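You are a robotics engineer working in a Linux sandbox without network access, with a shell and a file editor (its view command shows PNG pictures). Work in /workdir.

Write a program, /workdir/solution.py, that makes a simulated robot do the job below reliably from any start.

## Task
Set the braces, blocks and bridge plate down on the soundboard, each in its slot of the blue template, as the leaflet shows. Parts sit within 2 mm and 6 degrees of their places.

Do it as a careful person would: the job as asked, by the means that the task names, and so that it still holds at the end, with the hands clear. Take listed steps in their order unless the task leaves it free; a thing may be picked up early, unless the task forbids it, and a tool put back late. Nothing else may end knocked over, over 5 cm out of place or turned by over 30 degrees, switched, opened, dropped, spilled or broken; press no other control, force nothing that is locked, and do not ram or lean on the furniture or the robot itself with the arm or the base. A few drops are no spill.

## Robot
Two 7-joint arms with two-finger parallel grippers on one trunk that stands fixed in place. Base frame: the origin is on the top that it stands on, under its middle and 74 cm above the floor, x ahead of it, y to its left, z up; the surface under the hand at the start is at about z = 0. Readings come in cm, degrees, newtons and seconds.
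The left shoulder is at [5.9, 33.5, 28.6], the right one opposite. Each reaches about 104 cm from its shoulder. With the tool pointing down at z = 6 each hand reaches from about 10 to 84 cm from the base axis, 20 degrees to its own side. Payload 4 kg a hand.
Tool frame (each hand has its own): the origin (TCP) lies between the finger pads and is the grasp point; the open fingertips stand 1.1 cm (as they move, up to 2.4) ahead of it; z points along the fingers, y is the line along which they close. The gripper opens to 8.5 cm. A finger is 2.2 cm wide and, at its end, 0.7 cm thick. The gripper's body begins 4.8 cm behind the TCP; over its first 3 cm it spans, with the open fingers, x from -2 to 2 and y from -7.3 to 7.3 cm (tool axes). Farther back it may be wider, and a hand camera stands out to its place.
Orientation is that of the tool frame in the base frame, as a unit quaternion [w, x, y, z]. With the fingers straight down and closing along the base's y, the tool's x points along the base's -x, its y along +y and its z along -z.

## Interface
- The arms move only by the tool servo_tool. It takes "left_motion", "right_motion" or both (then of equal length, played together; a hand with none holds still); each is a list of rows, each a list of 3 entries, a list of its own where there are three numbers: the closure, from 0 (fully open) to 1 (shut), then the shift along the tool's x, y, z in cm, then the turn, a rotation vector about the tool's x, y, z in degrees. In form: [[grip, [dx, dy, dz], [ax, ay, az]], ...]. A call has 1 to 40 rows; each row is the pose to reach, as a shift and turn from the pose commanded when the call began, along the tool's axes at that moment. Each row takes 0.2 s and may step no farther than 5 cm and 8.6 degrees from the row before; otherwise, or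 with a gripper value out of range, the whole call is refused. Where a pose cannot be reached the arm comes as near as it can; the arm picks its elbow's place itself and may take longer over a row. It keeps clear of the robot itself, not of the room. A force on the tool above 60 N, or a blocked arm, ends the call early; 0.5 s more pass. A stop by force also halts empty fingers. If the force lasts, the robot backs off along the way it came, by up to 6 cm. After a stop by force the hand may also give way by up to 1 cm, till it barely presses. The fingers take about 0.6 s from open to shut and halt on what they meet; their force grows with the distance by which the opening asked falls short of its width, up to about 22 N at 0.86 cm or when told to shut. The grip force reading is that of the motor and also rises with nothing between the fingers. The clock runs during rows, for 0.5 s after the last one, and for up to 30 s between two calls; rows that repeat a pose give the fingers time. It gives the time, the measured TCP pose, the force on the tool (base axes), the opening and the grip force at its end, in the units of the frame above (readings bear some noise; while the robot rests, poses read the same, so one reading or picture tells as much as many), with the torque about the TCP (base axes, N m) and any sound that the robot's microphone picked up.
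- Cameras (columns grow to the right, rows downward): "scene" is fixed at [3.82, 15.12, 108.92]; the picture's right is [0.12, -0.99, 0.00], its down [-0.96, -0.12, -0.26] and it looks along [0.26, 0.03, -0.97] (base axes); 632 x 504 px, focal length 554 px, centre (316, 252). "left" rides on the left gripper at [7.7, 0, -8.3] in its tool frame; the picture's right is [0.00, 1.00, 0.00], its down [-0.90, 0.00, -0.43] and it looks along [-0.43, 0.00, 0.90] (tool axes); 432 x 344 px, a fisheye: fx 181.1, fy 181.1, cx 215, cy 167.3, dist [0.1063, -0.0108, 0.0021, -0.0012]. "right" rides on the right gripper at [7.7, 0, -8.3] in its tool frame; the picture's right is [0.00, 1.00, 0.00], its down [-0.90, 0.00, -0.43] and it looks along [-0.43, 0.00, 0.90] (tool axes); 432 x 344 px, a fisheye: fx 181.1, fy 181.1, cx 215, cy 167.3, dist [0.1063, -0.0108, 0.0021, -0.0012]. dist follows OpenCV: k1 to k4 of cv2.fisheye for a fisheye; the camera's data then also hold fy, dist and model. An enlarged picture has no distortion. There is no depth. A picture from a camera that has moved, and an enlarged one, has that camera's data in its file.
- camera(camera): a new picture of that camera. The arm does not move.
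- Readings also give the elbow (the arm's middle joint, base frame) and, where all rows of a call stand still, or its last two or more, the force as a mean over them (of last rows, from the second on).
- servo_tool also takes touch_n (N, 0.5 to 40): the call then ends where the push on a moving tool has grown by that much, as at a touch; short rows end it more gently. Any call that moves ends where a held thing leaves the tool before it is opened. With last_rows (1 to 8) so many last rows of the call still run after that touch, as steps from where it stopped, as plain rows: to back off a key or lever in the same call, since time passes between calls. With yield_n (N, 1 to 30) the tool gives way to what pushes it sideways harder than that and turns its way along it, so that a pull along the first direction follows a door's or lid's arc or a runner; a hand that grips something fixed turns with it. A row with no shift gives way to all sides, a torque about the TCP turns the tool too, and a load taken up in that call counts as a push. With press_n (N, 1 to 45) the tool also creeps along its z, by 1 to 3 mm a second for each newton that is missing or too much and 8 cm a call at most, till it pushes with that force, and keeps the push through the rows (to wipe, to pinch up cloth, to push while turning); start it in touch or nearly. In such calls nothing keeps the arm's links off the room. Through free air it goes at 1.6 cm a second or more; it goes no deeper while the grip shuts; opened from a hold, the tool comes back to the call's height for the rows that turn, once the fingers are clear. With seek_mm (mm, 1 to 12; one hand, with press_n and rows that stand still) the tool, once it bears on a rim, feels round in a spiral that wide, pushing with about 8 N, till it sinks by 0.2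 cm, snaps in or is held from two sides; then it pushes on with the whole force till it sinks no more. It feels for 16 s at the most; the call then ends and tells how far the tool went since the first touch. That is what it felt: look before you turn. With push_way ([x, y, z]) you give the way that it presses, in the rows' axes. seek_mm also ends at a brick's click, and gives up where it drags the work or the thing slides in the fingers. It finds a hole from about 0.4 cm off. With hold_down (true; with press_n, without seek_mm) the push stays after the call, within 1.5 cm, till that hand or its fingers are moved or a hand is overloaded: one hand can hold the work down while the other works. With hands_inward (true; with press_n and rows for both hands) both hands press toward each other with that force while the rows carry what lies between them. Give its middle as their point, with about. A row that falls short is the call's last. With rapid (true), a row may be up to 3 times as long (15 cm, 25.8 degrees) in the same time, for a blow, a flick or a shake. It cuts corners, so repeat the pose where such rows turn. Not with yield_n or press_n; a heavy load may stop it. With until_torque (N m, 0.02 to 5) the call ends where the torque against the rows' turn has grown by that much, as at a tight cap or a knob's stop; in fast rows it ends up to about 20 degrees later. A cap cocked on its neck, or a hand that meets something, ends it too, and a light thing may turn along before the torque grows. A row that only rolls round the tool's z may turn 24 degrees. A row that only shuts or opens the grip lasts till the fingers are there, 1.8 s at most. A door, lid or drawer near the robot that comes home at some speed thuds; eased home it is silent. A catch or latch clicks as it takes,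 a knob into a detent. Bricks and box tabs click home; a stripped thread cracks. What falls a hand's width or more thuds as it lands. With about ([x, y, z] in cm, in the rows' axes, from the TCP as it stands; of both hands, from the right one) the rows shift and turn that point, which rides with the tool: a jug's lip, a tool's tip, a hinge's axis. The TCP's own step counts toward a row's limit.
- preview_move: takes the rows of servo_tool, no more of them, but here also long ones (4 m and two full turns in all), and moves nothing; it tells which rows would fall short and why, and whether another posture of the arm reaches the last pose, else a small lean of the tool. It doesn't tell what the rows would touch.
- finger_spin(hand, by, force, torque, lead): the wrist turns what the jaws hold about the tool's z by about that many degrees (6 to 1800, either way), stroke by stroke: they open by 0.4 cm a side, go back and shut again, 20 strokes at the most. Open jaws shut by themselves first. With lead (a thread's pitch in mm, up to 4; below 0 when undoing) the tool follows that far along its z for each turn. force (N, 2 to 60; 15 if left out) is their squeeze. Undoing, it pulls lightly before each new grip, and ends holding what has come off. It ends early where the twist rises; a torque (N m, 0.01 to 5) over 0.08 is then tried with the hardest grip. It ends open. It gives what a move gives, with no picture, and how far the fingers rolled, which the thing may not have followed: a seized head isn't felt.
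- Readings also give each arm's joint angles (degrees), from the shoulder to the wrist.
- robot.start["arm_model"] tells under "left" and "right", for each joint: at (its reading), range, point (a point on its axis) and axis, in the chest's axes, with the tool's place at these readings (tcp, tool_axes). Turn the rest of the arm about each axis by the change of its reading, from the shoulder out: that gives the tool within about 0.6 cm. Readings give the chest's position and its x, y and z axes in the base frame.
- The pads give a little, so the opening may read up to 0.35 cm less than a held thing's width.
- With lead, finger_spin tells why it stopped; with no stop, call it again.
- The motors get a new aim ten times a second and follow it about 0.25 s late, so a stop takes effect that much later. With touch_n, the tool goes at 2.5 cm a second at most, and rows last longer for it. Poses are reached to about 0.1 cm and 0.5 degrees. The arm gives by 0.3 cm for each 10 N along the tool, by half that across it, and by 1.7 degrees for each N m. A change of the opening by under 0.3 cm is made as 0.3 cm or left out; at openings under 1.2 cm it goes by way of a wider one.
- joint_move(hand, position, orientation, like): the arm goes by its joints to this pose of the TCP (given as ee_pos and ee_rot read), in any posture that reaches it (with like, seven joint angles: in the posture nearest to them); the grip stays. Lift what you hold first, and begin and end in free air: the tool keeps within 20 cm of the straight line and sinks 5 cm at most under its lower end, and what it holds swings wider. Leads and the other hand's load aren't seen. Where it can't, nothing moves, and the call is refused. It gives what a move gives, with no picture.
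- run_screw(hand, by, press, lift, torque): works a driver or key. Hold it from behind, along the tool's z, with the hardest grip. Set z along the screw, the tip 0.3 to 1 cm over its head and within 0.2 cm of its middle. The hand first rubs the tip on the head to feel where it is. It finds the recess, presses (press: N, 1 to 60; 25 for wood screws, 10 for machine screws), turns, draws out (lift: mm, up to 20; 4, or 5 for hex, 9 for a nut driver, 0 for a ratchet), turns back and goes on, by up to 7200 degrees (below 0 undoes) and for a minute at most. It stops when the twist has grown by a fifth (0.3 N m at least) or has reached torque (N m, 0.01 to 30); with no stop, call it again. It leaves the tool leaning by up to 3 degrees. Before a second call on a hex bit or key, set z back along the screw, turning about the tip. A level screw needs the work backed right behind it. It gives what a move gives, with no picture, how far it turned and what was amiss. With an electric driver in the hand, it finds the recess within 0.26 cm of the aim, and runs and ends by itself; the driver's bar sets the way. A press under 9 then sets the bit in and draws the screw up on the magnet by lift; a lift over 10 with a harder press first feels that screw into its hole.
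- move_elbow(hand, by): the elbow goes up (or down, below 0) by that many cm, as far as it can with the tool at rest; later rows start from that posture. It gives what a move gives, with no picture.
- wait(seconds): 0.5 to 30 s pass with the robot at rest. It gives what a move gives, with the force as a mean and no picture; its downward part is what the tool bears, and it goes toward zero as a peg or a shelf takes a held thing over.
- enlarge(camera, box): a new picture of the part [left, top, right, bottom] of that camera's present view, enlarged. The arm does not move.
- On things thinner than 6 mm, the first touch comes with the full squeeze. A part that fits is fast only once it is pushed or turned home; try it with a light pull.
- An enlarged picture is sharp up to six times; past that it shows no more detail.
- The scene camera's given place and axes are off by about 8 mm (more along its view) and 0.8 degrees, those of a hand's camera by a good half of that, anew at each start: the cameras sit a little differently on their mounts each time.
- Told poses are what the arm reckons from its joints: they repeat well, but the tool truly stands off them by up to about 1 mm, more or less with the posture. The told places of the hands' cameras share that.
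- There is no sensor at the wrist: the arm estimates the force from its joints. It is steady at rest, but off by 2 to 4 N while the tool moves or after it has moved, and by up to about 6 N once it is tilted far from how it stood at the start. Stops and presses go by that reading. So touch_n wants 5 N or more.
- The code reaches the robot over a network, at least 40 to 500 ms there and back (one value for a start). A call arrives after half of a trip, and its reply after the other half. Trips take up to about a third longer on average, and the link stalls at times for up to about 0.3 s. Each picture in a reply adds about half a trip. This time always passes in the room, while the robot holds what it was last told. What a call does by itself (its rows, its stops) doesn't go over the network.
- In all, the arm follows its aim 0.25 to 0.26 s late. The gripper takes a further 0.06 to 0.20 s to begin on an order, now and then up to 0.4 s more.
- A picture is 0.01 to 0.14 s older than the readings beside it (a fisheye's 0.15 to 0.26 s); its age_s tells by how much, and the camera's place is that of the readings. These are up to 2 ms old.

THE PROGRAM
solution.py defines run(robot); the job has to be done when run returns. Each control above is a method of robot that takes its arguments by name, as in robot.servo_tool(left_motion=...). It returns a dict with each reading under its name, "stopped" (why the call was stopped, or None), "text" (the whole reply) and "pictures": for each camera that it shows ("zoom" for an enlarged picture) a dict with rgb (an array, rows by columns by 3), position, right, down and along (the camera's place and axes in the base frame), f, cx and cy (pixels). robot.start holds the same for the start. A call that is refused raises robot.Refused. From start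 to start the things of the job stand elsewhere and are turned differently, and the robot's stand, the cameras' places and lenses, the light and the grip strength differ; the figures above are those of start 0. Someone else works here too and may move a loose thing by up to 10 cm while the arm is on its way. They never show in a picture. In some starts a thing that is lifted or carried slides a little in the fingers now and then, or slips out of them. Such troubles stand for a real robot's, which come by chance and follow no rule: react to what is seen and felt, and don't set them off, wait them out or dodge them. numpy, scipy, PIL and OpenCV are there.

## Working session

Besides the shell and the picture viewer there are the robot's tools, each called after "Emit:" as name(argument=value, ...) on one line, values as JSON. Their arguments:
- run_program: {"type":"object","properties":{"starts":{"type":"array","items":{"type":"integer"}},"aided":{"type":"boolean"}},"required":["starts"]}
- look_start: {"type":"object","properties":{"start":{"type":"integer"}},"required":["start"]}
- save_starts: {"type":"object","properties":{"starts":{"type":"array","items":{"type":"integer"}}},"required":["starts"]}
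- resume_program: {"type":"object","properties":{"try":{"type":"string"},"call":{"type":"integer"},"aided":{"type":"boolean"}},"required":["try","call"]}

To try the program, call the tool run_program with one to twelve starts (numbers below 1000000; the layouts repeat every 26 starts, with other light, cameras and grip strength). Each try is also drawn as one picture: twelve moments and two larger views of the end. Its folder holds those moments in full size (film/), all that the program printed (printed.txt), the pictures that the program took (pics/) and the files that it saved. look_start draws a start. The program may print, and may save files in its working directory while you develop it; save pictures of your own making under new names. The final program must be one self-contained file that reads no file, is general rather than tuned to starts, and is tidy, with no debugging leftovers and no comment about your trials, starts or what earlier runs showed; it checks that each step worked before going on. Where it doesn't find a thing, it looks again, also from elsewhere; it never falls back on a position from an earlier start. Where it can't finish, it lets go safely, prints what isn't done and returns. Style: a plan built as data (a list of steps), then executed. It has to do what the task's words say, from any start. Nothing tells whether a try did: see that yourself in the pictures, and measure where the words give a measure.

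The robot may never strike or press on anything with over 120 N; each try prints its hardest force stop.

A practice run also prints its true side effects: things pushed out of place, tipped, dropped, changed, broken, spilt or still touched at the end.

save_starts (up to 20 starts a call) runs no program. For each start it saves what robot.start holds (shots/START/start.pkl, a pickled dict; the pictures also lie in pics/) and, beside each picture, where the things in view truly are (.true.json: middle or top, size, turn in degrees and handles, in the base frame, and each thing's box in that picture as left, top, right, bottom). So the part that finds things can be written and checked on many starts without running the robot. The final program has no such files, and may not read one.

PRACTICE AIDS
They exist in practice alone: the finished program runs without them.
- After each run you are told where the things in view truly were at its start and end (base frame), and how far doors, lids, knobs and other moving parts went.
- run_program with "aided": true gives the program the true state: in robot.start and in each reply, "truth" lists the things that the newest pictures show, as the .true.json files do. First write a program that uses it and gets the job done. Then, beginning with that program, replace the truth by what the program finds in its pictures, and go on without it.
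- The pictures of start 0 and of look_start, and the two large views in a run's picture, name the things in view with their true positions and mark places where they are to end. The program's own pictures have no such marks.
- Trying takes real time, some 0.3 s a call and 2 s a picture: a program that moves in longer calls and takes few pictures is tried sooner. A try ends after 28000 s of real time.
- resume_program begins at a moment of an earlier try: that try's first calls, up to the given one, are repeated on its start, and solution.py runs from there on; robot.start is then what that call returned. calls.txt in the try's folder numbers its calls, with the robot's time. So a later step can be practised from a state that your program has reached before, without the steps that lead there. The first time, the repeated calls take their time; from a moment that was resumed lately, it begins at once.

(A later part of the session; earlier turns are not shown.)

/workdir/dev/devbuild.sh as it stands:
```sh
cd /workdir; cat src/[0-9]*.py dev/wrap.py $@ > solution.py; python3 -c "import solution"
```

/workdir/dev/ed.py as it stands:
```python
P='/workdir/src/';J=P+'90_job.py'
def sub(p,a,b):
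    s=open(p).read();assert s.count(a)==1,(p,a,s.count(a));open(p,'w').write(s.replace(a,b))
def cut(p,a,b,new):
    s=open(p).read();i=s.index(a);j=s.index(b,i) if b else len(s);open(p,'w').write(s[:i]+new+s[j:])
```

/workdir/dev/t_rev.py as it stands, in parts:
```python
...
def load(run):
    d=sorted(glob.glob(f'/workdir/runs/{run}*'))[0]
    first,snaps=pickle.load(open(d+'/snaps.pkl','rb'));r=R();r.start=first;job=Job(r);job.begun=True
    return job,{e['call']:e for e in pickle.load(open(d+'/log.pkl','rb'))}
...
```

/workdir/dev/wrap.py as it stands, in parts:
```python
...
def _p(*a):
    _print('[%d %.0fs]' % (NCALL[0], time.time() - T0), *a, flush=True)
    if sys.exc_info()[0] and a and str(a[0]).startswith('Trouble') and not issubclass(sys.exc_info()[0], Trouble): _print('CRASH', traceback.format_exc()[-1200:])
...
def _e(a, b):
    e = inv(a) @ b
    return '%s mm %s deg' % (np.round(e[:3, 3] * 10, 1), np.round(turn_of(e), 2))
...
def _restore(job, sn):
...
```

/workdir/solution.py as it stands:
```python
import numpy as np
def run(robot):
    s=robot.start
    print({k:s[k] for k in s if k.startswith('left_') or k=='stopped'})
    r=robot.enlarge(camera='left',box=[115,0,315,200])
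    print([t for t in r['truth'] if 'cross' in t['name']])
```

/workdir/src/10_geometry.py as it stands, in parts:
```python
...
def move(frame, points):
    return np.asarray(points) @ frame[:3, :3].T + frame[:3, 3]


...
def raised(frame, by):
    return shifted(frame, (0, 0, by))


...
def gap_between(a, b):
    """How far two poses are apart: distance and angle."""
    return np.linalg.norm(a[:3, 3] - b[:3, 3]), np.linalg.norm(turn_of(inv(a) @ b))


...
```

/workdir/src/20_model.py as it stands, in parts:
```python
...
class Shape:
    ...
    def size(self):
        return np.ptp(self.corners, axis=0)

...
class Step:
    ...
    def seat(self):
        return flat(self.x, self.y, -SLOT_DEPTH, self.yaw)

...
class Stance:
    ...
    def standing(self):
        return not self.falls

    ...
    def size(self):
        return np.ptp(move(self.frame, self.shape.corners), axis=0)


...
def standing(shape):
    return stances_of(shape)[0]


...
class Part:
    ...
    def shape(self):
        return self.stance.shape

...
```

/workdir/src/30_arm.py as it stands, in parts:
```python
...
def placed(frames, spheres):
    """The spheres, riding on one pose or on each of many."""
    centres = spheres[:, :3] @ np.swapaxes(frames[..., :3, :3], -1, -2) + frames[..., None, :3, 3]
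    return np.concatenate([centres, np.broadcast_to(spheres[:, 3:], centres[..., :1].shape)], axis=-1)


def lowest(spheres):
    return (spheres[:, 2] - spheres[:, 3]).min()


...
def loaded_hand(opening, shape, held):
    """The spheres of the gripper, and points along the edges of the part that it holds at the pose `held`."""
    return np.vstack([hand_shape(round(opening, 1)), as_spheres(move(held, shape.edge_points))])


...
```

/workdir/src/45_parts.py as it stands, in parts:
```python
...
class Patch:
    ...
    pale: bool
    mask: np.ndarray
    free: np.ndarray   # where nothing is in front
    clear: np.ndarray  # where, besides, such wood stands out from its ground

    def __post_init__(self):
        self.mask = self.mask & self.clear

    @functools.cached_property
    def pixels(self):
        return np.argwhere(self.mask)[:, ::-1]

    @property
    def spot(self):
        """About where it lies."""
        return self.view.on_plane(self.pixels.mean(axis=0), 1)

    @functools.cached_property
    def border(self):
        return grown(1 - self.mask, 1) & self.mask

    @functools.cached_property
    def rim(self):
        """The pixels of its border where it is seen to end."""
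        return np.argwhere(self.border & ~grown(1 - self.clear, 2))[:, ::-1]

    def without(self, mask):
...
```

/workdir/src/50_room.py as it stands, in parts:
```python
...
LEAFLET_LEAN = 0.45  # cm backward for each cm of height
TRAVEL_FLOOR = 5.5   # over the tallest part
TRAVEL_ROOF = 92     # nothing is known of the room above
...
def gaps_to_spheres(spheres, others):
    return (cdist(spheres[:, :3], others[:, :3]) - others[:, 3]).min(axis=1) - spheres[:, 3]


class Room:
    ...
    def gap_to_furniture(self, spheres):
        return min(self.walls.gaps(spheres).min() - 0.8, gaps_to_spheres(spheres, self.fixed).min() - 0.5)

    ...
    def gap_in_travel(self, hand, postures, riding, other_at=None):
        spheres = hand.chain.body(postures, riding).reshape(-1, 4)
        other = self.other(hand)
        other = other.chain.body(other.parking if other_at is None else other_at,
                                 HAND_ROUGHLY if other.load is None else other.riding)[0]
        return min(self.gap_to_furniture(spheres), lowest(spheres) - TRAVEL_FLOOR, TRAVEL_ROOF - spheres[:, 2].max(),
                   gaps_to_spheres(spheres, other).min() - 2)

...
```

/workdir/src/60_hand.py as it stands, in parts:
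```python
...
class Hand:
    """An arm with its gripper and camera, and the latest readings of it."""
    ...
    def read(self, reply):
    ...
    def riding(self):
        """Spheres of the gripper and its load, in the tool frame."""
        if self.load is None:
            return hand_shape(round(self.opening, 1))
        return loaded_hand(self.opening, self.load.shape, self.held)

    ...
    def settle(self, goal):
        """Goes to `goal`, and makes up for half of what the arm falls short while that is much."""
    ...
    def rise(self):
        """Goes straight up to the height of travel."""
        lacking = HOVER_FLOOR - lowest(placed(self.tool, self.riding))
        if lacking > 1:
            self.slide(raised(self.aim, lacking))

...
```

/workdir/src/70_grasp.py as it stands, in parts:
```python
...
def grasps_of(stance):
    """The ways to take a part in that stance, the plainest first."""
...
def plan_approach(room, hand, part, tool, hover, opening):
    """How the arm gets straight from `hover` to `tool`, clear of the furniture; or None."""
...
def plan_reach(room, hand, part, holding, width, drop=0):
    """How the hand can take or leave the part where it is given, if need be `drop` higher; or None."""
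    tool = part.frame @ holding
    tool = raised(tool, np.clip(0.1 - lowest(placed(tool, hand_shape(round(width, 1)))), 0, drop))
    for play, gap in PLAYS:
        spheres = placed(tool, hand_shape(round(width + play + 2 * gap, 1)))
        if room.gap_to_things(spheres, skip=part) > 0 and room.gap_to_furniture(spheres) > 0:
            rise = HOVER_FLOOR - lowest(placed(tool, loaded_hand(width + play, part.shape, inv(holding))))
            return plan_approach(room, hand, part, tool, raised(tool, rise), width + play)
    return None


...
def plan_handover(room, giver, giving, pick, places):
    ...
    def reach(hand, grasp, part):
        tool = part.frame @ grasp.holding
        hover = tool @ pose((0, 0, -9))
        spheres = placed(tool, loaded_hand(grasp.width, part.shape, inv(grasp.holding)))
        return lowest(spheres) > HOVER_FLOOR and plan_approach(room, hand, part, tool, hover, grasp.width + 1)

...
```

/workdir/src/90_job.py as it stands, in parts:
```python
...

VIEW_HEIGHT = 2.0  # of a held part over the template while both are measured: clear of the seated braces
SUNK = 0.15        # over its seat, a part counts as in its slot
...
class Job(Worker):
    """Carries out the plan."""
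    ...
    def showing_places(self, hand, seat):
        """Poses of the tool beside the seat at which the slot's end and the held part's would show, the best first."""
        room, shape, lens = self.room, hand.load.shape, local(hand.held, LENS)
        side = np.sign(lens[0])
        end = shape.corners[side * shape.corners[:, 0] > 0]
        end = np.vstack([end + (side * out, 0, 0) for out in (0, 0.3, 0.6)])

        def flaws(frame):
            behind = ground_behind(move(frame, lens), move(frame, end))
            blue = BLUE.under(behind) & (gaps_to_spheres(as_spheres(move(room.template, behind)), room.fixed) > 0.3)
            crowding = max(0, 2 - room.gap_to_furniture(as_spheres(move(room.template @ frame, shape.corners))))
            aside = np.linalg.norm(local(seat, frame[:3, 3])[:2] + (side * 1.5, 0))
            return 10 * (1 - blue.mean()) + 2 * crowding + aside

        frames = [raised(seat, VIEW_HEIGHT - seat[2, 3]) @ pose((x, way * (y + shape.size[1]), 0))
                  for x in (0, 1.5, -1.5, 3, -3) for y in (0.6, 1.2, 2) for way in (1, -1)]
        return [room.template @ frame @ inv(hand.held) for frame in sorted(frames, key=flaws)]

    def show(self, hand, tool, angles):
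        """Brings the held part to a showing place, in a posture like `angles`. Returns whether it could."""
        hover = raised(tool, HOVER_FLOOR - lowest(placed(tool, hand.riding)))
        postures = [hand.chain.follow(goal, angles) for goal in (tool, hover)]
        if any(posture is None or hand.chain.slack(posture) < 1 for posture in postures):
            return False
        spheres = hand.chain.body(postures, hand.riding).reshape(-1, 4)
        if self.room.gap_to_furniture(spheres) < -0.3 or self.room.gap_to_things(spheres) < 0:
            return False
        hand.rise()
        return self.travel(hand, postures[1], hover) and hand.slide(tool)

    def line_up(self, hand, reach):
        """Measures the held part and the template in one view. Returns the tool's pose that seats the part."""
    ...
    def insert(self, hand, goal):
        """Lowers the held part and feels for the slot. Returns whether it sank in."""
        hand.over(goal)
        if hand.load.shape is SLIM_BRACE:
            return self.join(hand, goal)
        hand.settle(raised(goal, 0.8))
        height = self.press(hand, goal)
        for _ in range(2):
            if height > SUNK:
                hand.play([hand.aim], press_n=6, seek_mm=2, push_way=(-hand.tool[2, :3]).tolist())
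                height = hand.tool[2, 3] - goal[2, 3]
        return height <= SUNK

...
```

```bash
cd /workdir; python3 - <<'EOF'
import glob
exec(open('/workdir/dev/ed.py').read())
F=lambda n:glob.glob(f'/workdir/src/{n}_*')[0]
sub(F(20),"""    @functools.cached_property
    def edge_points(self):""",'''    @property
    def sag(self):
        """How far it can slide down in the fingers before it falls."""
        return self.size[2] - self.tip_height

    @functools.cached_property
    def edge_points(self):''')
sub(F(50),"TRAVEL_FLOOR = 5.5   # over the tallest part","TRAVEL_FLOOR = 6.0   # with the margin of a route, over the tallest part")
sub(F(50),"""        return min(self.gap_to_furniture(spheres), lowest(spheres) - TRAVEL_FLOOR, TRAVEL_ROOF - spheres[:, 2].max(),
                   gaps_to_spheres(spheres, other).min() - 2)""","""        return min(self.gap_to_furniture(spheres), gaps_to_spheres(spheres, other).min() - 2,
                   lowest(spheres) - hand.sag - TRAVEL_FLOOR, TRAVEL_ROOF - spheres[:, 2].max())""")
sub(F(60),"    @property\n    def riding(self):","    @property\n    def sag(self):\n        return 0 if self.load is None else self.load.shape.sag\n\n    @property\n    def riding(self):")
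sub(F(60),"lacking = HOVER_FLOOR - lowest","lacking = HOVER_FLOOR + self.sag - lowest")
sub(F(70),"""            rise = HOVER_FLOOR - lowest(placed(tool, loaded_hand(width + play, part.shape, inv(holding))))
            return plan_approach(room, hand, part, tool, raised(tool, rise), width + play)""",
"""            low = lowest(placed(tool, loaded_hand(width + play, part.shape, inv(holding)))) - part.shape.sag
            return plan_approach(room, hand, part, tool, raised(tool, HOVER_FLOOR - low), width + play)""")
sub(F(70),"""        spheres = placed(tool, loaded_hand(grasp.width, part.shape, inv(grasp.holding)))
        return lowest(spheres) > HOVER_FLOOR and""","""        low = lowest(placed(tool, loaded_hand(grasp.width, part.shape, inv(grasp.holding)))) - part.shape.sag
        return low > HOVER_FLOOR and""")
sub(J,"VIEW_HEIGHT = 2.0  # of a held part over the template while both are measured: clear of the seated braces","VIEW_HEIGHT = 1.4  # the least of a held part over the template while both are measured: clear of the seated braces")
sub(J,"raised(seat, VIEW_HEIGHT - seat[2, 3])","raised(seat, VIEW_HEIGHT + shape.sag - seat[2, 3])")
sub(J,"raised(tool, HOVER_FLOOR - lowest(","raised(tool, HOVER_FLOOR + hand.sag - lowest(")
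sub(J,"hand.settle(raised(goal, 0.8))","hand.settle(raised(goal, SLOT_DEPTH + hand.sag))")
EOF
cat > /tmp/x8.py <<'EOF'
def _tr(hand, tag=''):
    r = hand.robot.r.camera(camera='scene'); T = [t for t in r['truth'] if 'cross' in t['name']]
    if len(T) < 2: T = [t for t in hand.robot.r.camera(camera=hand.name)['truth'] if 'cross' in t['name']]
    _p(tag, _e(GOAL[0], hand.tool) if GOAL else '', np.array(hand.robot.last['left_force']), [(t['name'][:4], t['centre'], t['tilt'], t['foot_top_z']) for t in T])
GOAL = []
def _run(robot):
    first, snaps = pickle.load(open('/workdir/runs/043_start108/snaps.pkl', 'rb'))
    sn = [s for s in snaps.values() if s['step'] == 8][0]; now = robot.start
    robot.start = first; job = Job(robot)
    for h in job.hands: h.read(now)
    _restore(job, sn); room = job.room
    for h in job.hands: h.aim = h.tool
    hand = job.hands[0]; step = PLAN[8]
    part = [p for p in room.loose if p.shape.size[0] > 20][0]; room.loose.remove(part)
    g = min(grasps_of(standing(SLIM_BRACE))[:4], key=lambda g: gap_between(room.template @ step.seat @ g.holding, hand.tool)[1] + g.cost)
    hand.load, hand.held, hand.span, hand.asked = Part(standing(SLIM_BRACE), part.foot, True), inv(g.holding), hand.opening, 0
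    reach = plan_reach(room, hand, Part(standing(SLIM_BRACE), room.template @ step.seat), g.holding, g.width)
    _p('nominal', move(hand.tool @ hand.held, (0, 0, 0.75))); _tr(hand)
    EXPERIMENT(job, hand, step, reach)
def EXPERIMENT(job, hand, step, reach):
    goal = job.line_up(hand, reach); GOAL.append(goal)
    play0 = Hand.play
    def play(self, poses, **o):
        if len(poses) > 30:
            for k in range(0, len(poses), 4): r = play0(self, poses[k:k + 4], **o); _tr(self, 'st%d' % (k // 4 + 1))
            return r
        r = play0(self, poses, **o); _tr(self); return r
    Hand.play = play
    job.insert(hand, goal)
EOF
sh dev/devbuild.sh /tmp/x8.py
```

```text
(no output)
```

Emit:
resume_program(try="042_start108", call=465, aided=true)

```text
start 108: the program ran to its end; ended at 749 s after 46 calls; force stops 0; side effects: br x high is still touched; picture: runs/045_start108/film.png
truly, at the start (base frame, cm): wide cross brace middle [37.6, 67.4, 0.8], turned 5.0 degrees; slim cross brace middle [41.7, 63.1, 0.8], turned 0.0 degrees; transverse bar middle [54.6, 77.0, 0.9], turned -176.0 degrees; long tone bar middle [36.6, 60.6, 0.7], turned 0.0 degrees; short tone bar middle [11.8, 47.6, 0.7], turned 167.0 degrees; short brace middle [18.9, 79.5, 0.7], turned 43.0 degrees; short brace middle [19.1, 71.2, 0.7], turned 156.0 degrees; short brace middle [53.3, 68.4, 0.7], turned -126.0 degrees; short brace middle [28.8, 55.4, 0.7], turned -45.0 degrees; short brace middle [21.2, 66.4, 0.7], turned -115.0 degrees; short brace middle [35.0, 80.1, 0.7], turned 123.0 degrees; neck block middle [12.7, 67.2, 2.5], turned 171.0 degrees; tail block middle [36.0, 51.7, 2.5], turned -70.0 degrees; bridge plate middle [38.3, 72.4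, 1.1], turned -89.0 degrees; bar magnet middle [37.4, -1.4, 1.8], turned -90.0 degrees; base plate middle [43.9, -1.4, 2.2], turned -90.0 degrees
truly, at the end (base frame, cm): wide cross brace middle [34.1, 30.4, 2.2], turned -45.0 degrees; slim cross brace middle [37.3, 30.3, 2.2], turned -135.0 degrees; transverse bar middle [54.6, 77.0, 0.9], turned -176.0 degrees; long tone bar middle [36.6, 60.6, 0.7], turned 0.0 degrees; short tone bar middle [11.8, 47.6, 0.7], turned 167.0 degrees; short brace middle [29.7, 30.9, 2.1], turned -135.0 degrees; short brace middle [31.5, 20.8, 2.1], turned 90.0 degrees; short brace middle [41.7, 30.8, 2.1], turned 135.0 degrees; short brace middle [39.9, 20.8, 2.1], turned -90.0 degrees; short brace middle [27.0, 33.6, 2.1], turned 45.0 degrees; short brace middle [44.3, 33.5, 2.1], turned 135.0 degrees; neck block middle [12.7, 67.2, 2.5], turned 171.0 degrees; tail block middle [36.0, 51.7, 2.5], turned -70.0 degrees; bridge plate middle [35.7, 34.2, 1.7], turned -90.0 degrees; leaflet middle [64.0, 39.1, 13.3], turned -92.0 degrees; cream coil middle [29.5, 1.8, 0.7], turned -90.0 degrees
```

```bash
cd /workdir; grep -v "^ *$" runs/045*/printed.txt | sed 's/ mm / /; s/ deg / /' | cut -c1-200
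```

```text
[0 165s] nominal [37.43 32.44  4.66]
[0 166s]   [ 1.5 -0.7 -1.1] [('wide', [34.1, 30.3, 2.2], 0, [1.5, 3.0]), ('slim', [37.4, 32.4, 4.4], 0, [3.6, 5.2])]
[5 168s]    held [-1.4 -0.2 -0. ] [ 0.   -0.    0.04] deg
[6 169s]  [  0.6  -0.2 -26.8] [-0.    0.   -0.13] [-0.4  1.5 -2.1] [('wide', [34.1, 30.3, 2.2], 0, [1.5, 3.0]), ('slim', [37.1, 30.3, 4.6], 0, [3.9, 5.4])]
[7 170s]  [ -2.5   0.3 -18.9] [ 0.06  0.15 -0.13] [ 0.   0.1 -1. ] [('wide', [34.1, 30.3, 2.2], 0, [1.5, 3.0]), ('slim', [37.3, 30.5, 3.8], 0, [3.1, 4.6])]
[8 171s]  [ -3.2   0.  -18.9] [ 0.06  0.15 -0.13] [-1.1  0.6 -2.2] [('wide', [34.1, 30.3, 2.2], 0, [1.5, 3.0]), ('slim', [37.4, 30.5, 3.8], 0, [3.1, 4.6])]
[9 171s]  [ -3.1  -0.2 -19.1] [ 0.06  0.15 -0.13] [-0.7  0.6 -2. ] [('wide', [34.1, 30.3, 2.2], 0, [1.5, 3.0]), ('slim', [37.4, 30.5, 3.9], 0, [3.1, 4.6])]
[10 172s]  [ -3.1  -0.2 -12.7] [ 0.06  0.15 -0.13] [ 0.3  1.3 -2.6] [('wide', [34.1, 30.4, 2.2], 0, [1.5, 3.0]), ('slim', [37.4, 30.5, 3.2], 0, [2.5, 4.0])]
[11 173s]  [ -0.6  -0.2 -18.8] [ 0.06  0.15 -0.13] [-0.4  2.3 -1.4] [('wide', [34.1, 30.4, 2.2], 0, [1.5, 3.0]), ('slim', [37.2, 30.3, 3.9], 0, [3.1, 4.6])]
[12 174s]  [ -0.6   0.  -12.2] [ 0.06  0.15 -0.13] [ 0.1  1.6 -0.2] [('wide', [34.1, 30.4, 2.2], 0, [1.5, 3.0]), ('slim', [37.2, 30.3, 3.2], 0, [2.4, 3.9])]
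[13 175s]  [-0.7 -0.  -5.6] [-0.03  0.36 -0.13] [-1.7  2.3 -1. ] [('wide', [34.1, 30.4, 2.2], 0, [1.5, 3.0]), ('slim', [37.2, 30.3, 2.5], 0, [1.7, 3.4])]
[14 175s] st1 [-0.6 -0.3 -5.9] [ 0.02  0.26 -0.13] [ 0.2  3.5 -1. ] [('wide', [34.1, 30.3, 2.2], 2, [1.5, 3.0]), ('slim', [37.2, 30.3, 2.6], 0, [1.8, 3.4])]
[15 176s] st2 [-0.8 -0.5 -5.7] [ 0.25  0.6  -1.01] [ 1.6  3.5 -1. ] [('wide', [34.1, 30.3, 2.2], 2, [1.5, 3.0]), ('slim', [37.2, 30.3, 2.5], 1, [1.6, 3.4])]
[16 177s] st3 [-1.1  0.1 -5.1] [-0.06  1.34  0.99] [ 3.3  2.4 -0.4] [('wide', [34.1, 30.4, 2.2], 0, [1.5, 3.0]), ('slim', [37.2, 30.4, 2.5], 1, [1.5, 3.5])]
[17 178s] st4 [-1.1 -0.4 -5.6] [-0.21  1.4  -1.11] [ 3.4  3.9 -2.7] [('wide', [34.1, 30.3, 2.2], 2, [1.5, 3.0]), ('slim', [37.2, 30.3, 2.5], 1, [1.5, 3.5])]
[18 179s] st5 [-1.1  0.1 -5.6] [-0.04  1.6   0.48] [ 4.9  4.8 -1.3] [('wide', [34.0, 30.4, 2.2], 2, [1.5, 3.0]), ('slim', [37.2, 30.3, 2.5], 1, [1.5, 3.6])]
[19 180s] st6 [-2.7 -0.3 -5.6] [0.08 1.89 0.02] [-0.2  0.4  0. ] [('wide', [34.1, 30.4, 2.2], 0, [1.5, 3.0]), ('slim', [37.3, 30.4, 2.5], 2, [1.4, 3.6])]
[20 181s] st7 [-2.5 -0.8 -3.4] [-0.17  1.3  -0.13] [-2.2  1.1 -0.4] [('wide', [34.1, 30.4, 2.2], 0, [1.5, 3.0]), ('slim', [37.4, 30.4, 2.3], 1, [1.4, 3.1])]
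[21 182s] st8 [-2.7 -0.  -2.7] [0.03 1.13 0.38] [-0.9 -0.9  0.6] [('wide', [34.1, 30.4, 2.2], 0, [1.5, 3.0]), ('slim', [37.3, 30.5, 2.2], 0, [1.4, 3.0])]
[22 183s] st9 [-2.5 -0.4 -2.3] [-0.16  0.68 -0.13] [-2.3  2.2  3.9] [('wide', [34.1, 30.4, 2.2], 0, [1.5, 3.0]), ('slim', [37.3, 30.4, 2.2], 0, [1.5, 3.0])]
[23 184s] st10 [-2.  -0.3 -2.2] [ 0.21  0.09 -0.13] [1.  2.3 3.8] [('wide', [34.1, 30.4, 2.2], 0, [1.5, 3.0]), ('slim', [37.3, 30.4, 2.2], 0, [1.5, 3.0])]
[24 185s]     servo_tool {'touch_n': 5} STOP stopped in row 2 (left hand): the force on the tool changed by as much as was asked; the c
[24 185s]  [-1.1 -0.6 -2.4] [0.11 0.04 0.02] [-0.1  0.3 -0.3] [('wide', [34.1, 30.4, 2.2], 0, [1.5, 3.0]), ('slim', [37.3, 30.3, 2.2], 0, [1.5, 3.0])]
[25 186s]  [-1.  -0.5 -2.4] [ 0.19 -0.17 -0.13] [1.2 1.8 4. ] [('wide', [34.1, 30.4, 2.2], 0, [1.5, 3.0]), ('slim', [37.3, 30.3, 2.2], 0, [1.5, 3.0])]
[25 186s]    insert True [-1.  -0.5 -2.4] [ 0.19 -0.17 -0.13] dz 2.4 [1.2 1.8 4. ]
[25 186s] end
```

```bash
cd /workdir; ls; wc -l src/*; ls dev; cat dev/build.sh dev/devbuild.sh
```

```text
dev
pics
runs
shots
solution.py
src
start0
   125 src/10_geometry.py
   221 src/20_model.py
   146 src/30_arm.py
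   240 src/40_vision.py
   323 src/45_parts.py
   202 src/50_room.py
   157 src/60_hand.py
   283 src/70_grasp.py
   331 src/80_worker.py
   425 src/90_job.py
  2453 total
__pycache__
ba.py
bench.py
boards.pkl
build.sh
devbuild.sh
drift.py
ed.py
ins.py
kin.py
l.sh
lg.py
logs.py
lost
mk_lost.py
mont.py
offline.py
outline.py
outline2.py
ov.py
rect.py
s.sh
side.py
sum.sh
survey_run.py
t_flip.py
t_lost.py
t_note.py
t_patch.py
t_plan.py
t_rec.py
t_rev.py
t_seat.py
t_seat2.py
t_seat3.py
t_see.py
t_stray.py
t_track.py
top.py
tr.py
truth.pkl
tsum.sh
v.sh
wrap.py
cd /workdir; cat src/[0-9]*.py > solution.py
cd /workdir; cat src/[0-9]*.py dev/wrap.py $@ > solution.py; python3 -c "import solution"
```

```bash
cd /workdir; cat src/90_job*
```

```text
# ---------------------------------------------------------------- the job

VIEW_HEIGHT = 1.4  # the least of a held part over the template while both are measured: clear of the seated braces
SUNK = 0.15        # over its seat, a part counts as in its slot
THIN = 1.0         # a lower part leaves the fingers so little hold that its height has to be felt
ATTEMPTS = 24      # transfers that a step may take
FUMBLES = 4        # tries in a row to take a part, before it is dragged elsewhere

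PECKS = [move(flat(0, 0, 0, 137.5 * turn), (0.035 * turn ** 0.5, 0, 0)) for turn in range(45)]  # an even spread

# The slim brace's way from the lap joint into its slot: x, y and z of its notch, the dip of its long end, its yaw.
INTO_SLOT = [
    (0, 0, 0.55, 0, 0), (0.12, 0, 0.55, 0.4, 0),                                      # the long end dips,
    (0.12, 0, 0.55, 1.0, 1.3), (0.12, 0, 0.55, 1.4, -1.5), (0.12, 0, 0.55, 1.8, 1.5),  # sways into the slot
    (0.12, 0, 0.55, 2.1, -0.8), (-0.2, 0, 0.55, 2.1, 0),                              # and butts on its end;
    (-0.2, 0.12, 0.35, 1.4, 0.4), (-0.2, -0.12, 0.2, 0.8, -0.4), (-0.2, 0.12, 0.08, 0.3, 0.4),  # the rest follows
    (0, 0, 0, 0, 0)]


def about_notch(x, y, z, dip=0, yaw=0):
    return pose((x + NOTCH_X, y, z), (0, -dip, yaw)) @ pose((-NOTCH_X, 0, 0))


CIRCLING = [move(flat(0, 0, 0, 1440 * share), (0.22 * np.sin(np.pi * share), 0, 0)) for share in np.linspace(0, 1, 37)]


class Job(Worker):
    """Carries out the plan."""

    def __init__(self, robot):
        super().__init__(robot)
        self.attempts = Counter()  # by step, and by step, hand and grasp
        self.fumbles = 0           # tries in a row to take a part

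    def feel(self, hand, part, reach):
        """Touches a thin part with the shut fingertips. Returns how much higher it lies than was thought."""
        def height(tool):
            """Of the shut fingertips over the part."""
            tips = local(part.foot, move(tool, rectangle(PAD_WIDTH, 1.4, tip_reach(0))))
            return tips[:, 2].min() - part.stance.size[2]

        above = hand.aim
        hand.set_opening(0)
        hand.slide(raised(above, -height(above) - 1.1), stride=0.15, touch_n=5)
        touched, higher = hand.stopped, height(hand.tool)
        hand.slide(above)
        hand.set_opening(reach.opening)
        if not touched:
            raise self.lost(part, f"the {part.shape.name} is not to be felt")
        return higher

    def take(self, hand, part, grasp):
        """Measures the part twice more on the way down, grips it and lifts it."""
        higher = 0
        for height in (2.5, 0):
            self.confirm(self.look(hand, around(part.corners, 4)), part)
            reach = plan_reach(self.room, hand, part, grasp.tool, grasp.width)
            if reach is None:
                raise Trouble(f"there is no room for the fingers at the {part.shape.name}")
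            if abs(reach.opening - hand.asked) > 0.1:
                hand.set_opening(reach.opening)
            hand.over(reach.tool)
            if not hand.slide(raised(reach.tool, height + higher), touch_n=7):
                raise self.lost(part, f"the fingers met something at the {part.shape.name}")
            if height and part.stance.size[2] < THIN:
                higher = self.feel(hand, part, reach)
        hand.settle(raised(reach.tool, higher))
        fits = hand.grip(part, grasp.width)
        if not fits and (is_ready(part) or part.shape is PLATE or hand.opening < 0.4):
            hand.release(reach.opening)
            raise self.lost(part, f"the fingers missed the {part.shape.name}")
        self.room.loose.remove(part)
        miss = (inv(raised(part.frame, higher) @ grasp.tool) @ hand.tool)[:3, 3]
        hand.load, hand.held = part, inv(grasp.holding @ pose(miss * (1, 0, 1)))
        self.fumbles, self.unsure = 0, True
        hand.rise()
        if not fits:
            raise Trouble(f"the {part.shape.name} is held askew")

    def set_down(self, hand, reach):
        """Leaves the held part on the table."""
        if not self.travel(hand, reach.angles, reach.hover):
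            raise Trouble(f"there is no free way for the {hand.load.shape.name}")
        with contextlib.suppress(Slip):
            hand.slide(raised(reach.tool, 1.8), touch_n=7)
            hand.slide(raised(reach.tool, -0.6), stride=0.25, touch_n=5)
        hand.release(max(reach.opening, hand.opening + 0.7))
        self.room.loose.append(reach.part)
        hand.rise()

    def hand_over(self, giver, give, relay):
        """Passes the held part to the other hand, which sets it down."""
        taker, take = relay.hand, relay.pick
        taker.set_opening(take.opening)
        if not (self.travel(giver, give.angles, give.hover) and giver.slide(give.tool)
                and self.travel(taker, take.angles, take.hover)):
            raise Trouble("the hands cannot get together")
        try:
            tool = giver.tool @ giver.held @ relay.grasp.holding
            if taker.slide(tool, touch_n=7) and taker.grip(take.part, relay.grasp.width):
                taker.load, taker.held = take.part, inv(relay.grasp.holding)
                giver.release(give.opening)
        finally:
            for hand, reach in ((taker, take), (giver, give)):
                if hand.load is None:
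                    hand.set_opening(reach.opening)
                    hand.slide(reach.hover)
        if taker.load is None:
            raise Trouble(f"the other hand missed the {take.part.shape.name}")
        self.set_down(taker, relay.put)

    def showing_places(self, hand, seat):
        """Poses of the tool beside the seat at which the slot's end and the held part's would show, the best first."""
        room, shape, lens = self.room, hand.load.shape, local(hand.held, LENS)
        side = np.sign(lens[0])
        end = shape.corners[side * shape.corners[:, 0] > 0]
        end = np.vstack([end + (side * out, 0, 0) for out in (0, 0.3, 0.6)])

        def flaws(frame):
            behind = ground_behind(move(frame, lens), move(frame, end))
            blue = BLUE.under(behind) & (gaps_to_spheres(as_spheres(move(room.template, behind)), room.fixed) > 0.3)
            crowding = max(0, 2 - room.gap_to_furniture(as_spheres(move(room.template @ frame, shape.corners))))
            aside = np.linalg.norm(local(seat, frame[:3, 3])[:2] + (side * 1.5, 0))
            return 10 * (1 - blue.mean()) + 2 * crowding + aside

        frames = [raised(seat, VIEW_HEIGHT + shape.sag - seat[2, 3]) @ pose((x, way * (y + shape.size[1]), 0))
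                  for x in (0, 1.5, -1.5, 3, -3) for y in (0.6, 1.2, 2) for way in (1, -1)]
        return [room.template @ frame @ inv(hand.held) for frame in sorted(frames, key=flaws)]

    def show(self, hand, tool, angles):
        """Brings the held part to a showing place, in a posture like `angles`. Returns whether it could."""
        hover = raised(tool, HOVER_FLOOR + hand.sag - lowest(placed(tool, hand.riding)))
        postures = [hand.chain.follow(goal, angles) for goal in (tool, hover)]
        if any(posture is None or hand.chain.slack(posture) < 1 for posture in postures):
            return False
        spheres = hand.chain.body(postures, hand.riding).reshape(-1, 4)
        if self.room.gap_to_furniture(spheres) < -0.3 or self.room.gap_to_things(spheres) < 0:
            return False
        hand.rise()
        return self.travel(hand, postures[1], hover) and hand.slide(tool)

    def line_up(self, hand, reach):
        """Measures the held part and the template in one view. Returns the tool's pose that seats the part."""
        room, shape = self.room, hand.load.shape
        seat = inv(room.template) @ reach.part.frame
        reached = (tool for tool in self.showing_places(hand, seat) if self.show(hand, tool, reach.angles))
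        for tool in itertools.islice(reached, 3):
            view = self.look(hand, around(move(tool @ hand.held, shape.corners[:4]), 4 if shape.pale else 5.5))
            held = Part(standing(shape), hand.tool @ hand.held)
            template = fit_template(view, room.template, [part.corners for part in room.parts + [held]])
            if template is not None:
                higher = template[2, 3] - TEMPLATE_TOP
                frame = fit_held(view, raised(held.frame, higher), shape)
                if frame is not None:
                    hand.held = inv(hand.tool) @ raised(frame, -higher)
                    return template @ seat @ inv(frame) @ hand.tool
        raise Trouble(f"the {shape.name} cannot be lined up with its slot")

    def join(self, hand, goal):
        """Works the slim brace into the lap joint and its slot. Returns whether it may be let go."""
        def tool(*station):
            return goal @ hand.held @ about_notch(*station) @ inv(hand.held)

        def passes(spot, edge):
            low = tool(*spot, edge - 0.3)
            hand.slide(low, stride=0.3)
            return hand.tool[2, 3] - low[2, 3] < 0.14

        def peck(spots, edges):
            """Taps at one spot after the other till the brace gets past the edges at those heights."""
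            for spot in spots:
                high = tool(*spot, 1.9)
                hand.play([raised(hand.aim, high[2, 3] - hand.aim[2, 3])] * 2 + [high])
                if all(passes(spot, edge) for edge in edges):
                    return spot
            raise Trouble("the cross braces do not go together")

        aside = 0.3 * np.sign(inv(hand.held)[0, 3] - NOTCH_X)  # so that only the other's notch lets it pass
        hand.settle(tool(aside, 0, 1.9))
        _, across = peck([(aside, x) for x, _, _ in PECKS], edges=[1.55])
        x, y = peck([(x, across + 0.6 * y) for x, y, _ in PECKS], edges=[1.55, 0.8])
        stations = np.add(INTO_SLOT, (x, y / 2, 0, 0, 0))
        hand.play([tool(*row) for a, b in zip(stations, stations[1:]) for row in np.linspace(a, b, 5)[1:]])
        return self.press(hand, goal) < SLOT_DEPTH

    def press(self, hand, goal):
        """Lowers the held part till it bears. Returns how far it then is over its seat."""
        hand.slide(raised(goal, -0.3), stride=0.25, touch_n=5)
        if hand.tool[2, 3] - goal[2, 3] > SUNK:
            hand.slide(goal, stride=0.1, touch_n=7)
        return hand.tool[2, 3] - goal[2, 3]

    def insert(self, hand, goal):
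        """Lowers the held part and feels for the slot. Returns whether it sank in."""
        hand.over(goal)
        if hand.load.shape is SLIM_BRACE:
            return self.join(hand, goal)
        hand.settle(raised(goal, SLOT_DEPTH + hand.sag))
        height = self.press(hand, goal)
        for _ in range(2):
            if height > SUNK:
                hand.play([hand.aim], press_n=6, seek_mm=2, push_way=(-hand.tool[2, :3]).tolist())
                height = hand.tool[2, 3] - goal[2, 3]
        return height <= SUNK

    def seat(self, hand, step, reach):
        """Sets the held part into its slot and lets go. One that slips out right over the slot may well fall in."""
        goal = self.line_up(hand, reach)
        with contextlib.suppress(Slip):
            if not self.insert(hand, goal):
                raise Trouble(f"the {step.shape.name} does not go into its slot")
        hand.release(reach.opening)
        self.room.seated[step] = Part(standing(step.shape), self.room.template @ step.seat)
        hand.rise()

    def judge(self, view, steps):
        """Whether the view shows the parts of these steps in their seats; None for one that it cannot tell of."""
        room = self.room
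        template = fit_template(view, room.template, [part.corners for part in room.parts])
        return [None if template is None else shows_seated(
            view, template, step, [part.corners for part in room.parts if part is not room.seated[step]])
            for step in steps]

    def verdicts(self, step, side):
        """Whether each end of a part shows in its seat, as seen from one side."""
        part, length = self.room.seated[step], step.shape.size[0]
        hand = self.face(part.middle, side_offsets(part, [side]))
        spots = [move(part.frame, (x, 0, 0)) for x in ([0] if length < 11 else [-length / 4, length / 4])]
        return [self.judge(self.look(hand, around(spot, 7)), [step])[0] for spot in spots if hand]

    def sits(self, step):
        """Looks at a part from one side, and from the other if it is flat or in doubt."""
        verdicts = self.verdicts(step, 1)
        if step.shape is PLATE or not verdicts or not all(verdicts):
            verdicts += self.verdicts(step, -1)
        return verdicts.count(False) <= (step.shape is not PLATE and verdicts.count(True) > 1)

    def unseat(self, step):
        """Counts a step's part as loose again, and looks where it is."""
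        part = self.room.seated.pop(step)
        self.examine(part.middle, [])
        if step.shape.size[0] in self.missing():
            self.room.loose.append(replace(part, tumbled=True))

    def check(self, hand, step, reach):
        """Makes sure that a part sits in its slot."""
        if not (self.sits(step) or step.shape is PLATE and self.rub(hand, reach, CIRCLING) and self.sits(step)):
            self.unseat(step)
            raise Trouble(f"the {step.shape.name} does not sit in its slot")

    def inspect(self):
        """Looks over all the seated parts once more, and closely at the doubtful ones. Returns whether all sit."""
        room, steps, verdicts = self.room, list(self.room.seated), []
        for turn in (0, 90) if steps else ():
            offsets = [move(flat(0, 0, 0, turn + way), (17, 0, 27)) for way in (200, 20, 170, -10)]
            if hand := self.face(room.template[:3, 3], offsets):
                verdicts.append(self.judge(self.look(hand, around(room.template[:3, 3], 17)), steps))
        shown = [step for step, *seen in zip(steps, *verdicts) if any(seen) and False not in seen]
        out = [step for step in steps if step not in shown and not self.sits(step)]
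        for step in out:
            print(f"Trouble: the {step.shape.name} has come out of its slot.")
            self.unseat(step)
        self.unsure = False
        return not out

    def candidates(self, step):
        """The loose parts that a step could use, the nearest to its slot first."""
        def fitting():
            return [part for part in parts if part.shape is step.shape and not part.unclear]

        parts = sorted((part for part in self.room.loose if part.shape.size[0] == step.shape.size[0]),
                       key=lambda part: np.linalg.norm(part.middle - (self.room.template @ step.seat)[:3, 3]))
        for part in parts if self.fumbles <= FUMBLES else []:
            if part.unclear and is_ready(part) and part in self.room.loose and not fitting():
                self.find_facing(part)
        if usable := [part for part in fitting() or parts if part in self.room.loose
                      and (part.unclear or part.shape is step.shape)]:
            return usable
        for part in parts:
            part.facing_known, part.tumbled = False, True
        raise Trouble(f"none of the parts looks like the {step.shape.name}")

    def transfers(self, step):
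        """Yields ways to get on with a step: its part goes to the seat or to a better place, or another one yields."""
        def best(count, plan, part, aim):
            ways = plan(room, self.hands_for(part.middle), part, aim)
            fresh = (way for way in ways if self.attempts[step, way.hand, way.grasp] < 2)
            return itertools.islice(plain_first(fresh), count)

        def clearing(others):
            for other in others:
                yield from best(3, plan_clearing, other, parts[0])

        room, seat, parts = self.room, self.room.template @ step.seat, self.candidates(step)
        others = sorted(room.without(parts[0]).loose, key=lambda other: gap_of(parts[0], other))
        yield from clearing(other for other in others if lies_on(other, parts[0]))
        for stray in [part for part in room.loose if room.on_board(part.middle)]:
            yield from best(6, plan_staging, stray, seat) if stray in parts else clearing([stray])
        for part in parts:
            yield from best(4, plan_setting, part, seat)
        for part in parts[:2]:
            yield from best(6, plan_staging, part, seat)
        yield from clearing(other for other in others[:3] if gap_of(parts[0], other) < 7)

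    def dislodge(self, part):
        """Drags a part that cannot be taken, or else one that hems it in, and has that looked for anew."""
        self.fumbles = 0
        for other in sorted(self.room.loose, key=lambda other: gap_of(part, other)):
            if gap_of(part, other) < 3 and self.drag(other):
                raise self.lost(other, f"the {other.shape.name} had to be dragged clear")
        raise self.lost(part, f"there is no way to take the {part.shape.name}")

    def carry_out(self, step, transfer):
        """Takes the part that the hand hovers over, and gets it to where the transfer ends."""
        hand = transfer.hand
        self.attempts[step, hand, transfer.grasp] += 1
        self.begun = True
        self.take(hand, transfer.pick.part, transfer.grasp)
        if transfer.to_slot:
            self.seat(hand, step, transfer.put)
            self.check(hand, step, transfer.put)
        elif transfer.relay:
            self.hand_over(hand, transfer.put, transfer.relay)
        else:
            self.set_down(hand, transfer.put)
        self.unsure = False

    def advance(self, step):
        """Makes one transfer toward a step."""
        self.fumbles += 1
        for transfer in self.transfers(step):
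            hand, pick = transfer.hand, transfer.pick
            if self.fumbles > FUMBLES:
                return self.dislodge(pick.part)
            if transfer.is_free(self.room):
                hand.set_opening(pick.opening)
                if self.travel(hand, pick.angles, pick.hover):
                    return self.carry_out(step, transfer)
        return self.dislodge(self.candidates(step)[0])

    def put_away(self, hand):
        """Sets the held part down at a free place, else where it came from, else right below."""
        room, part = self.room, hand.load
        places = list(itertools.islice(free_places(room, part.shape.size, hand.tool[:3, 3]), 400)) + [part.foot]
        puts = plan_puts(room, hand, part, stances_of(part.shape), inv(hand.held), hand.span, places)
        for reach in itertools.islice(puts, 12):
            if room.route(hand, hand.angles, reach.angles, hand.riding):
                self.set_down(hand, reach)
                return
        hand.slide(raised(hand.aim, -hand.aim[2, 3]), touch_n=5)
        hand.release(hand.span + 1)
        self.hints.append(hand.tool[None, :3, 3])
        hand.rise()

    def recover(self):
        """Gets both hands up, and empty."""
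        for hand in self.hands:
            hand.rise()
            if hand.load is not None:
                self.put_away(hand)

    def persist(self, action, attempts):
        """Repeats an action till it reports that it is done, recovering from troubles. Returns whether it did."""
        for _ in range(attempts):
            try:
                self.recover()
                if action():
                    return True
            except Trouble as trouble:
                print(f"Trouble: {trouble}.")
                self.suspect = trouble.near
            except Exception as error:  # a refused call or a fit that breaks down must not leave a part in the hand
                print(f"Trouble: {error!r}.")
        return False

    def get_bearings(self):
        """Calibrates the cameras and looks for all the parts. Returns whether a hand can be used."""
        for turned, hand in itertools.product((0, 45), self.hands[::-1]):
            if hand not in self.able:
                self.calibrate(hand, turned)
        if self.able:
            self.search(PLAN)
        return bool(self.able)

    def undone(self):
        return [step for step in PLAN if step not in self.room.seated]

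    def do(self, step):
        """Carries out a step of the plan. Returns whether its part sits in the slot."""
        if self.room.is_blocked(step):
            print(f"Trouble: the robot's own foot stands in the slot of the {step.shape.name}.")
            return False
        while step not in self.room.seated and self.attempts[step] < ATTEMPTS:
            self.attempts[step] += 1
            if self.search([step]):
                self.advance(step)
            else:
                self.attempts[step] += ATTEMPTS // 2
        return step in self.room.seated

    def work(self):
        """Goes through the open steps in order. Returns whether it is at an end: all done, or a step given up."""
        if self.unsure:
            self.inspect()
        return not all(self.do(step) for step in self.undone()) or self.inspect()

    def withdraw(self):
        for hand in self.hands:
            self.park(hand)
        return True


def run(robot):
    try:
        job = Job(robot)
    except Trouble as trouble:
        print(f"Nothing is done: {trouble}.")
        return
    if job.persist(job.get_bearings, 3):
        job.persist(job.work, 3 * ATTEMPTS)
    job.persist(job.withdraw, 4)
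    undone = [step.shape.name for step in job.undone()]
    print("Not done: " + ", ".join(undone) if undone else "All parts sit in their slots.")
```

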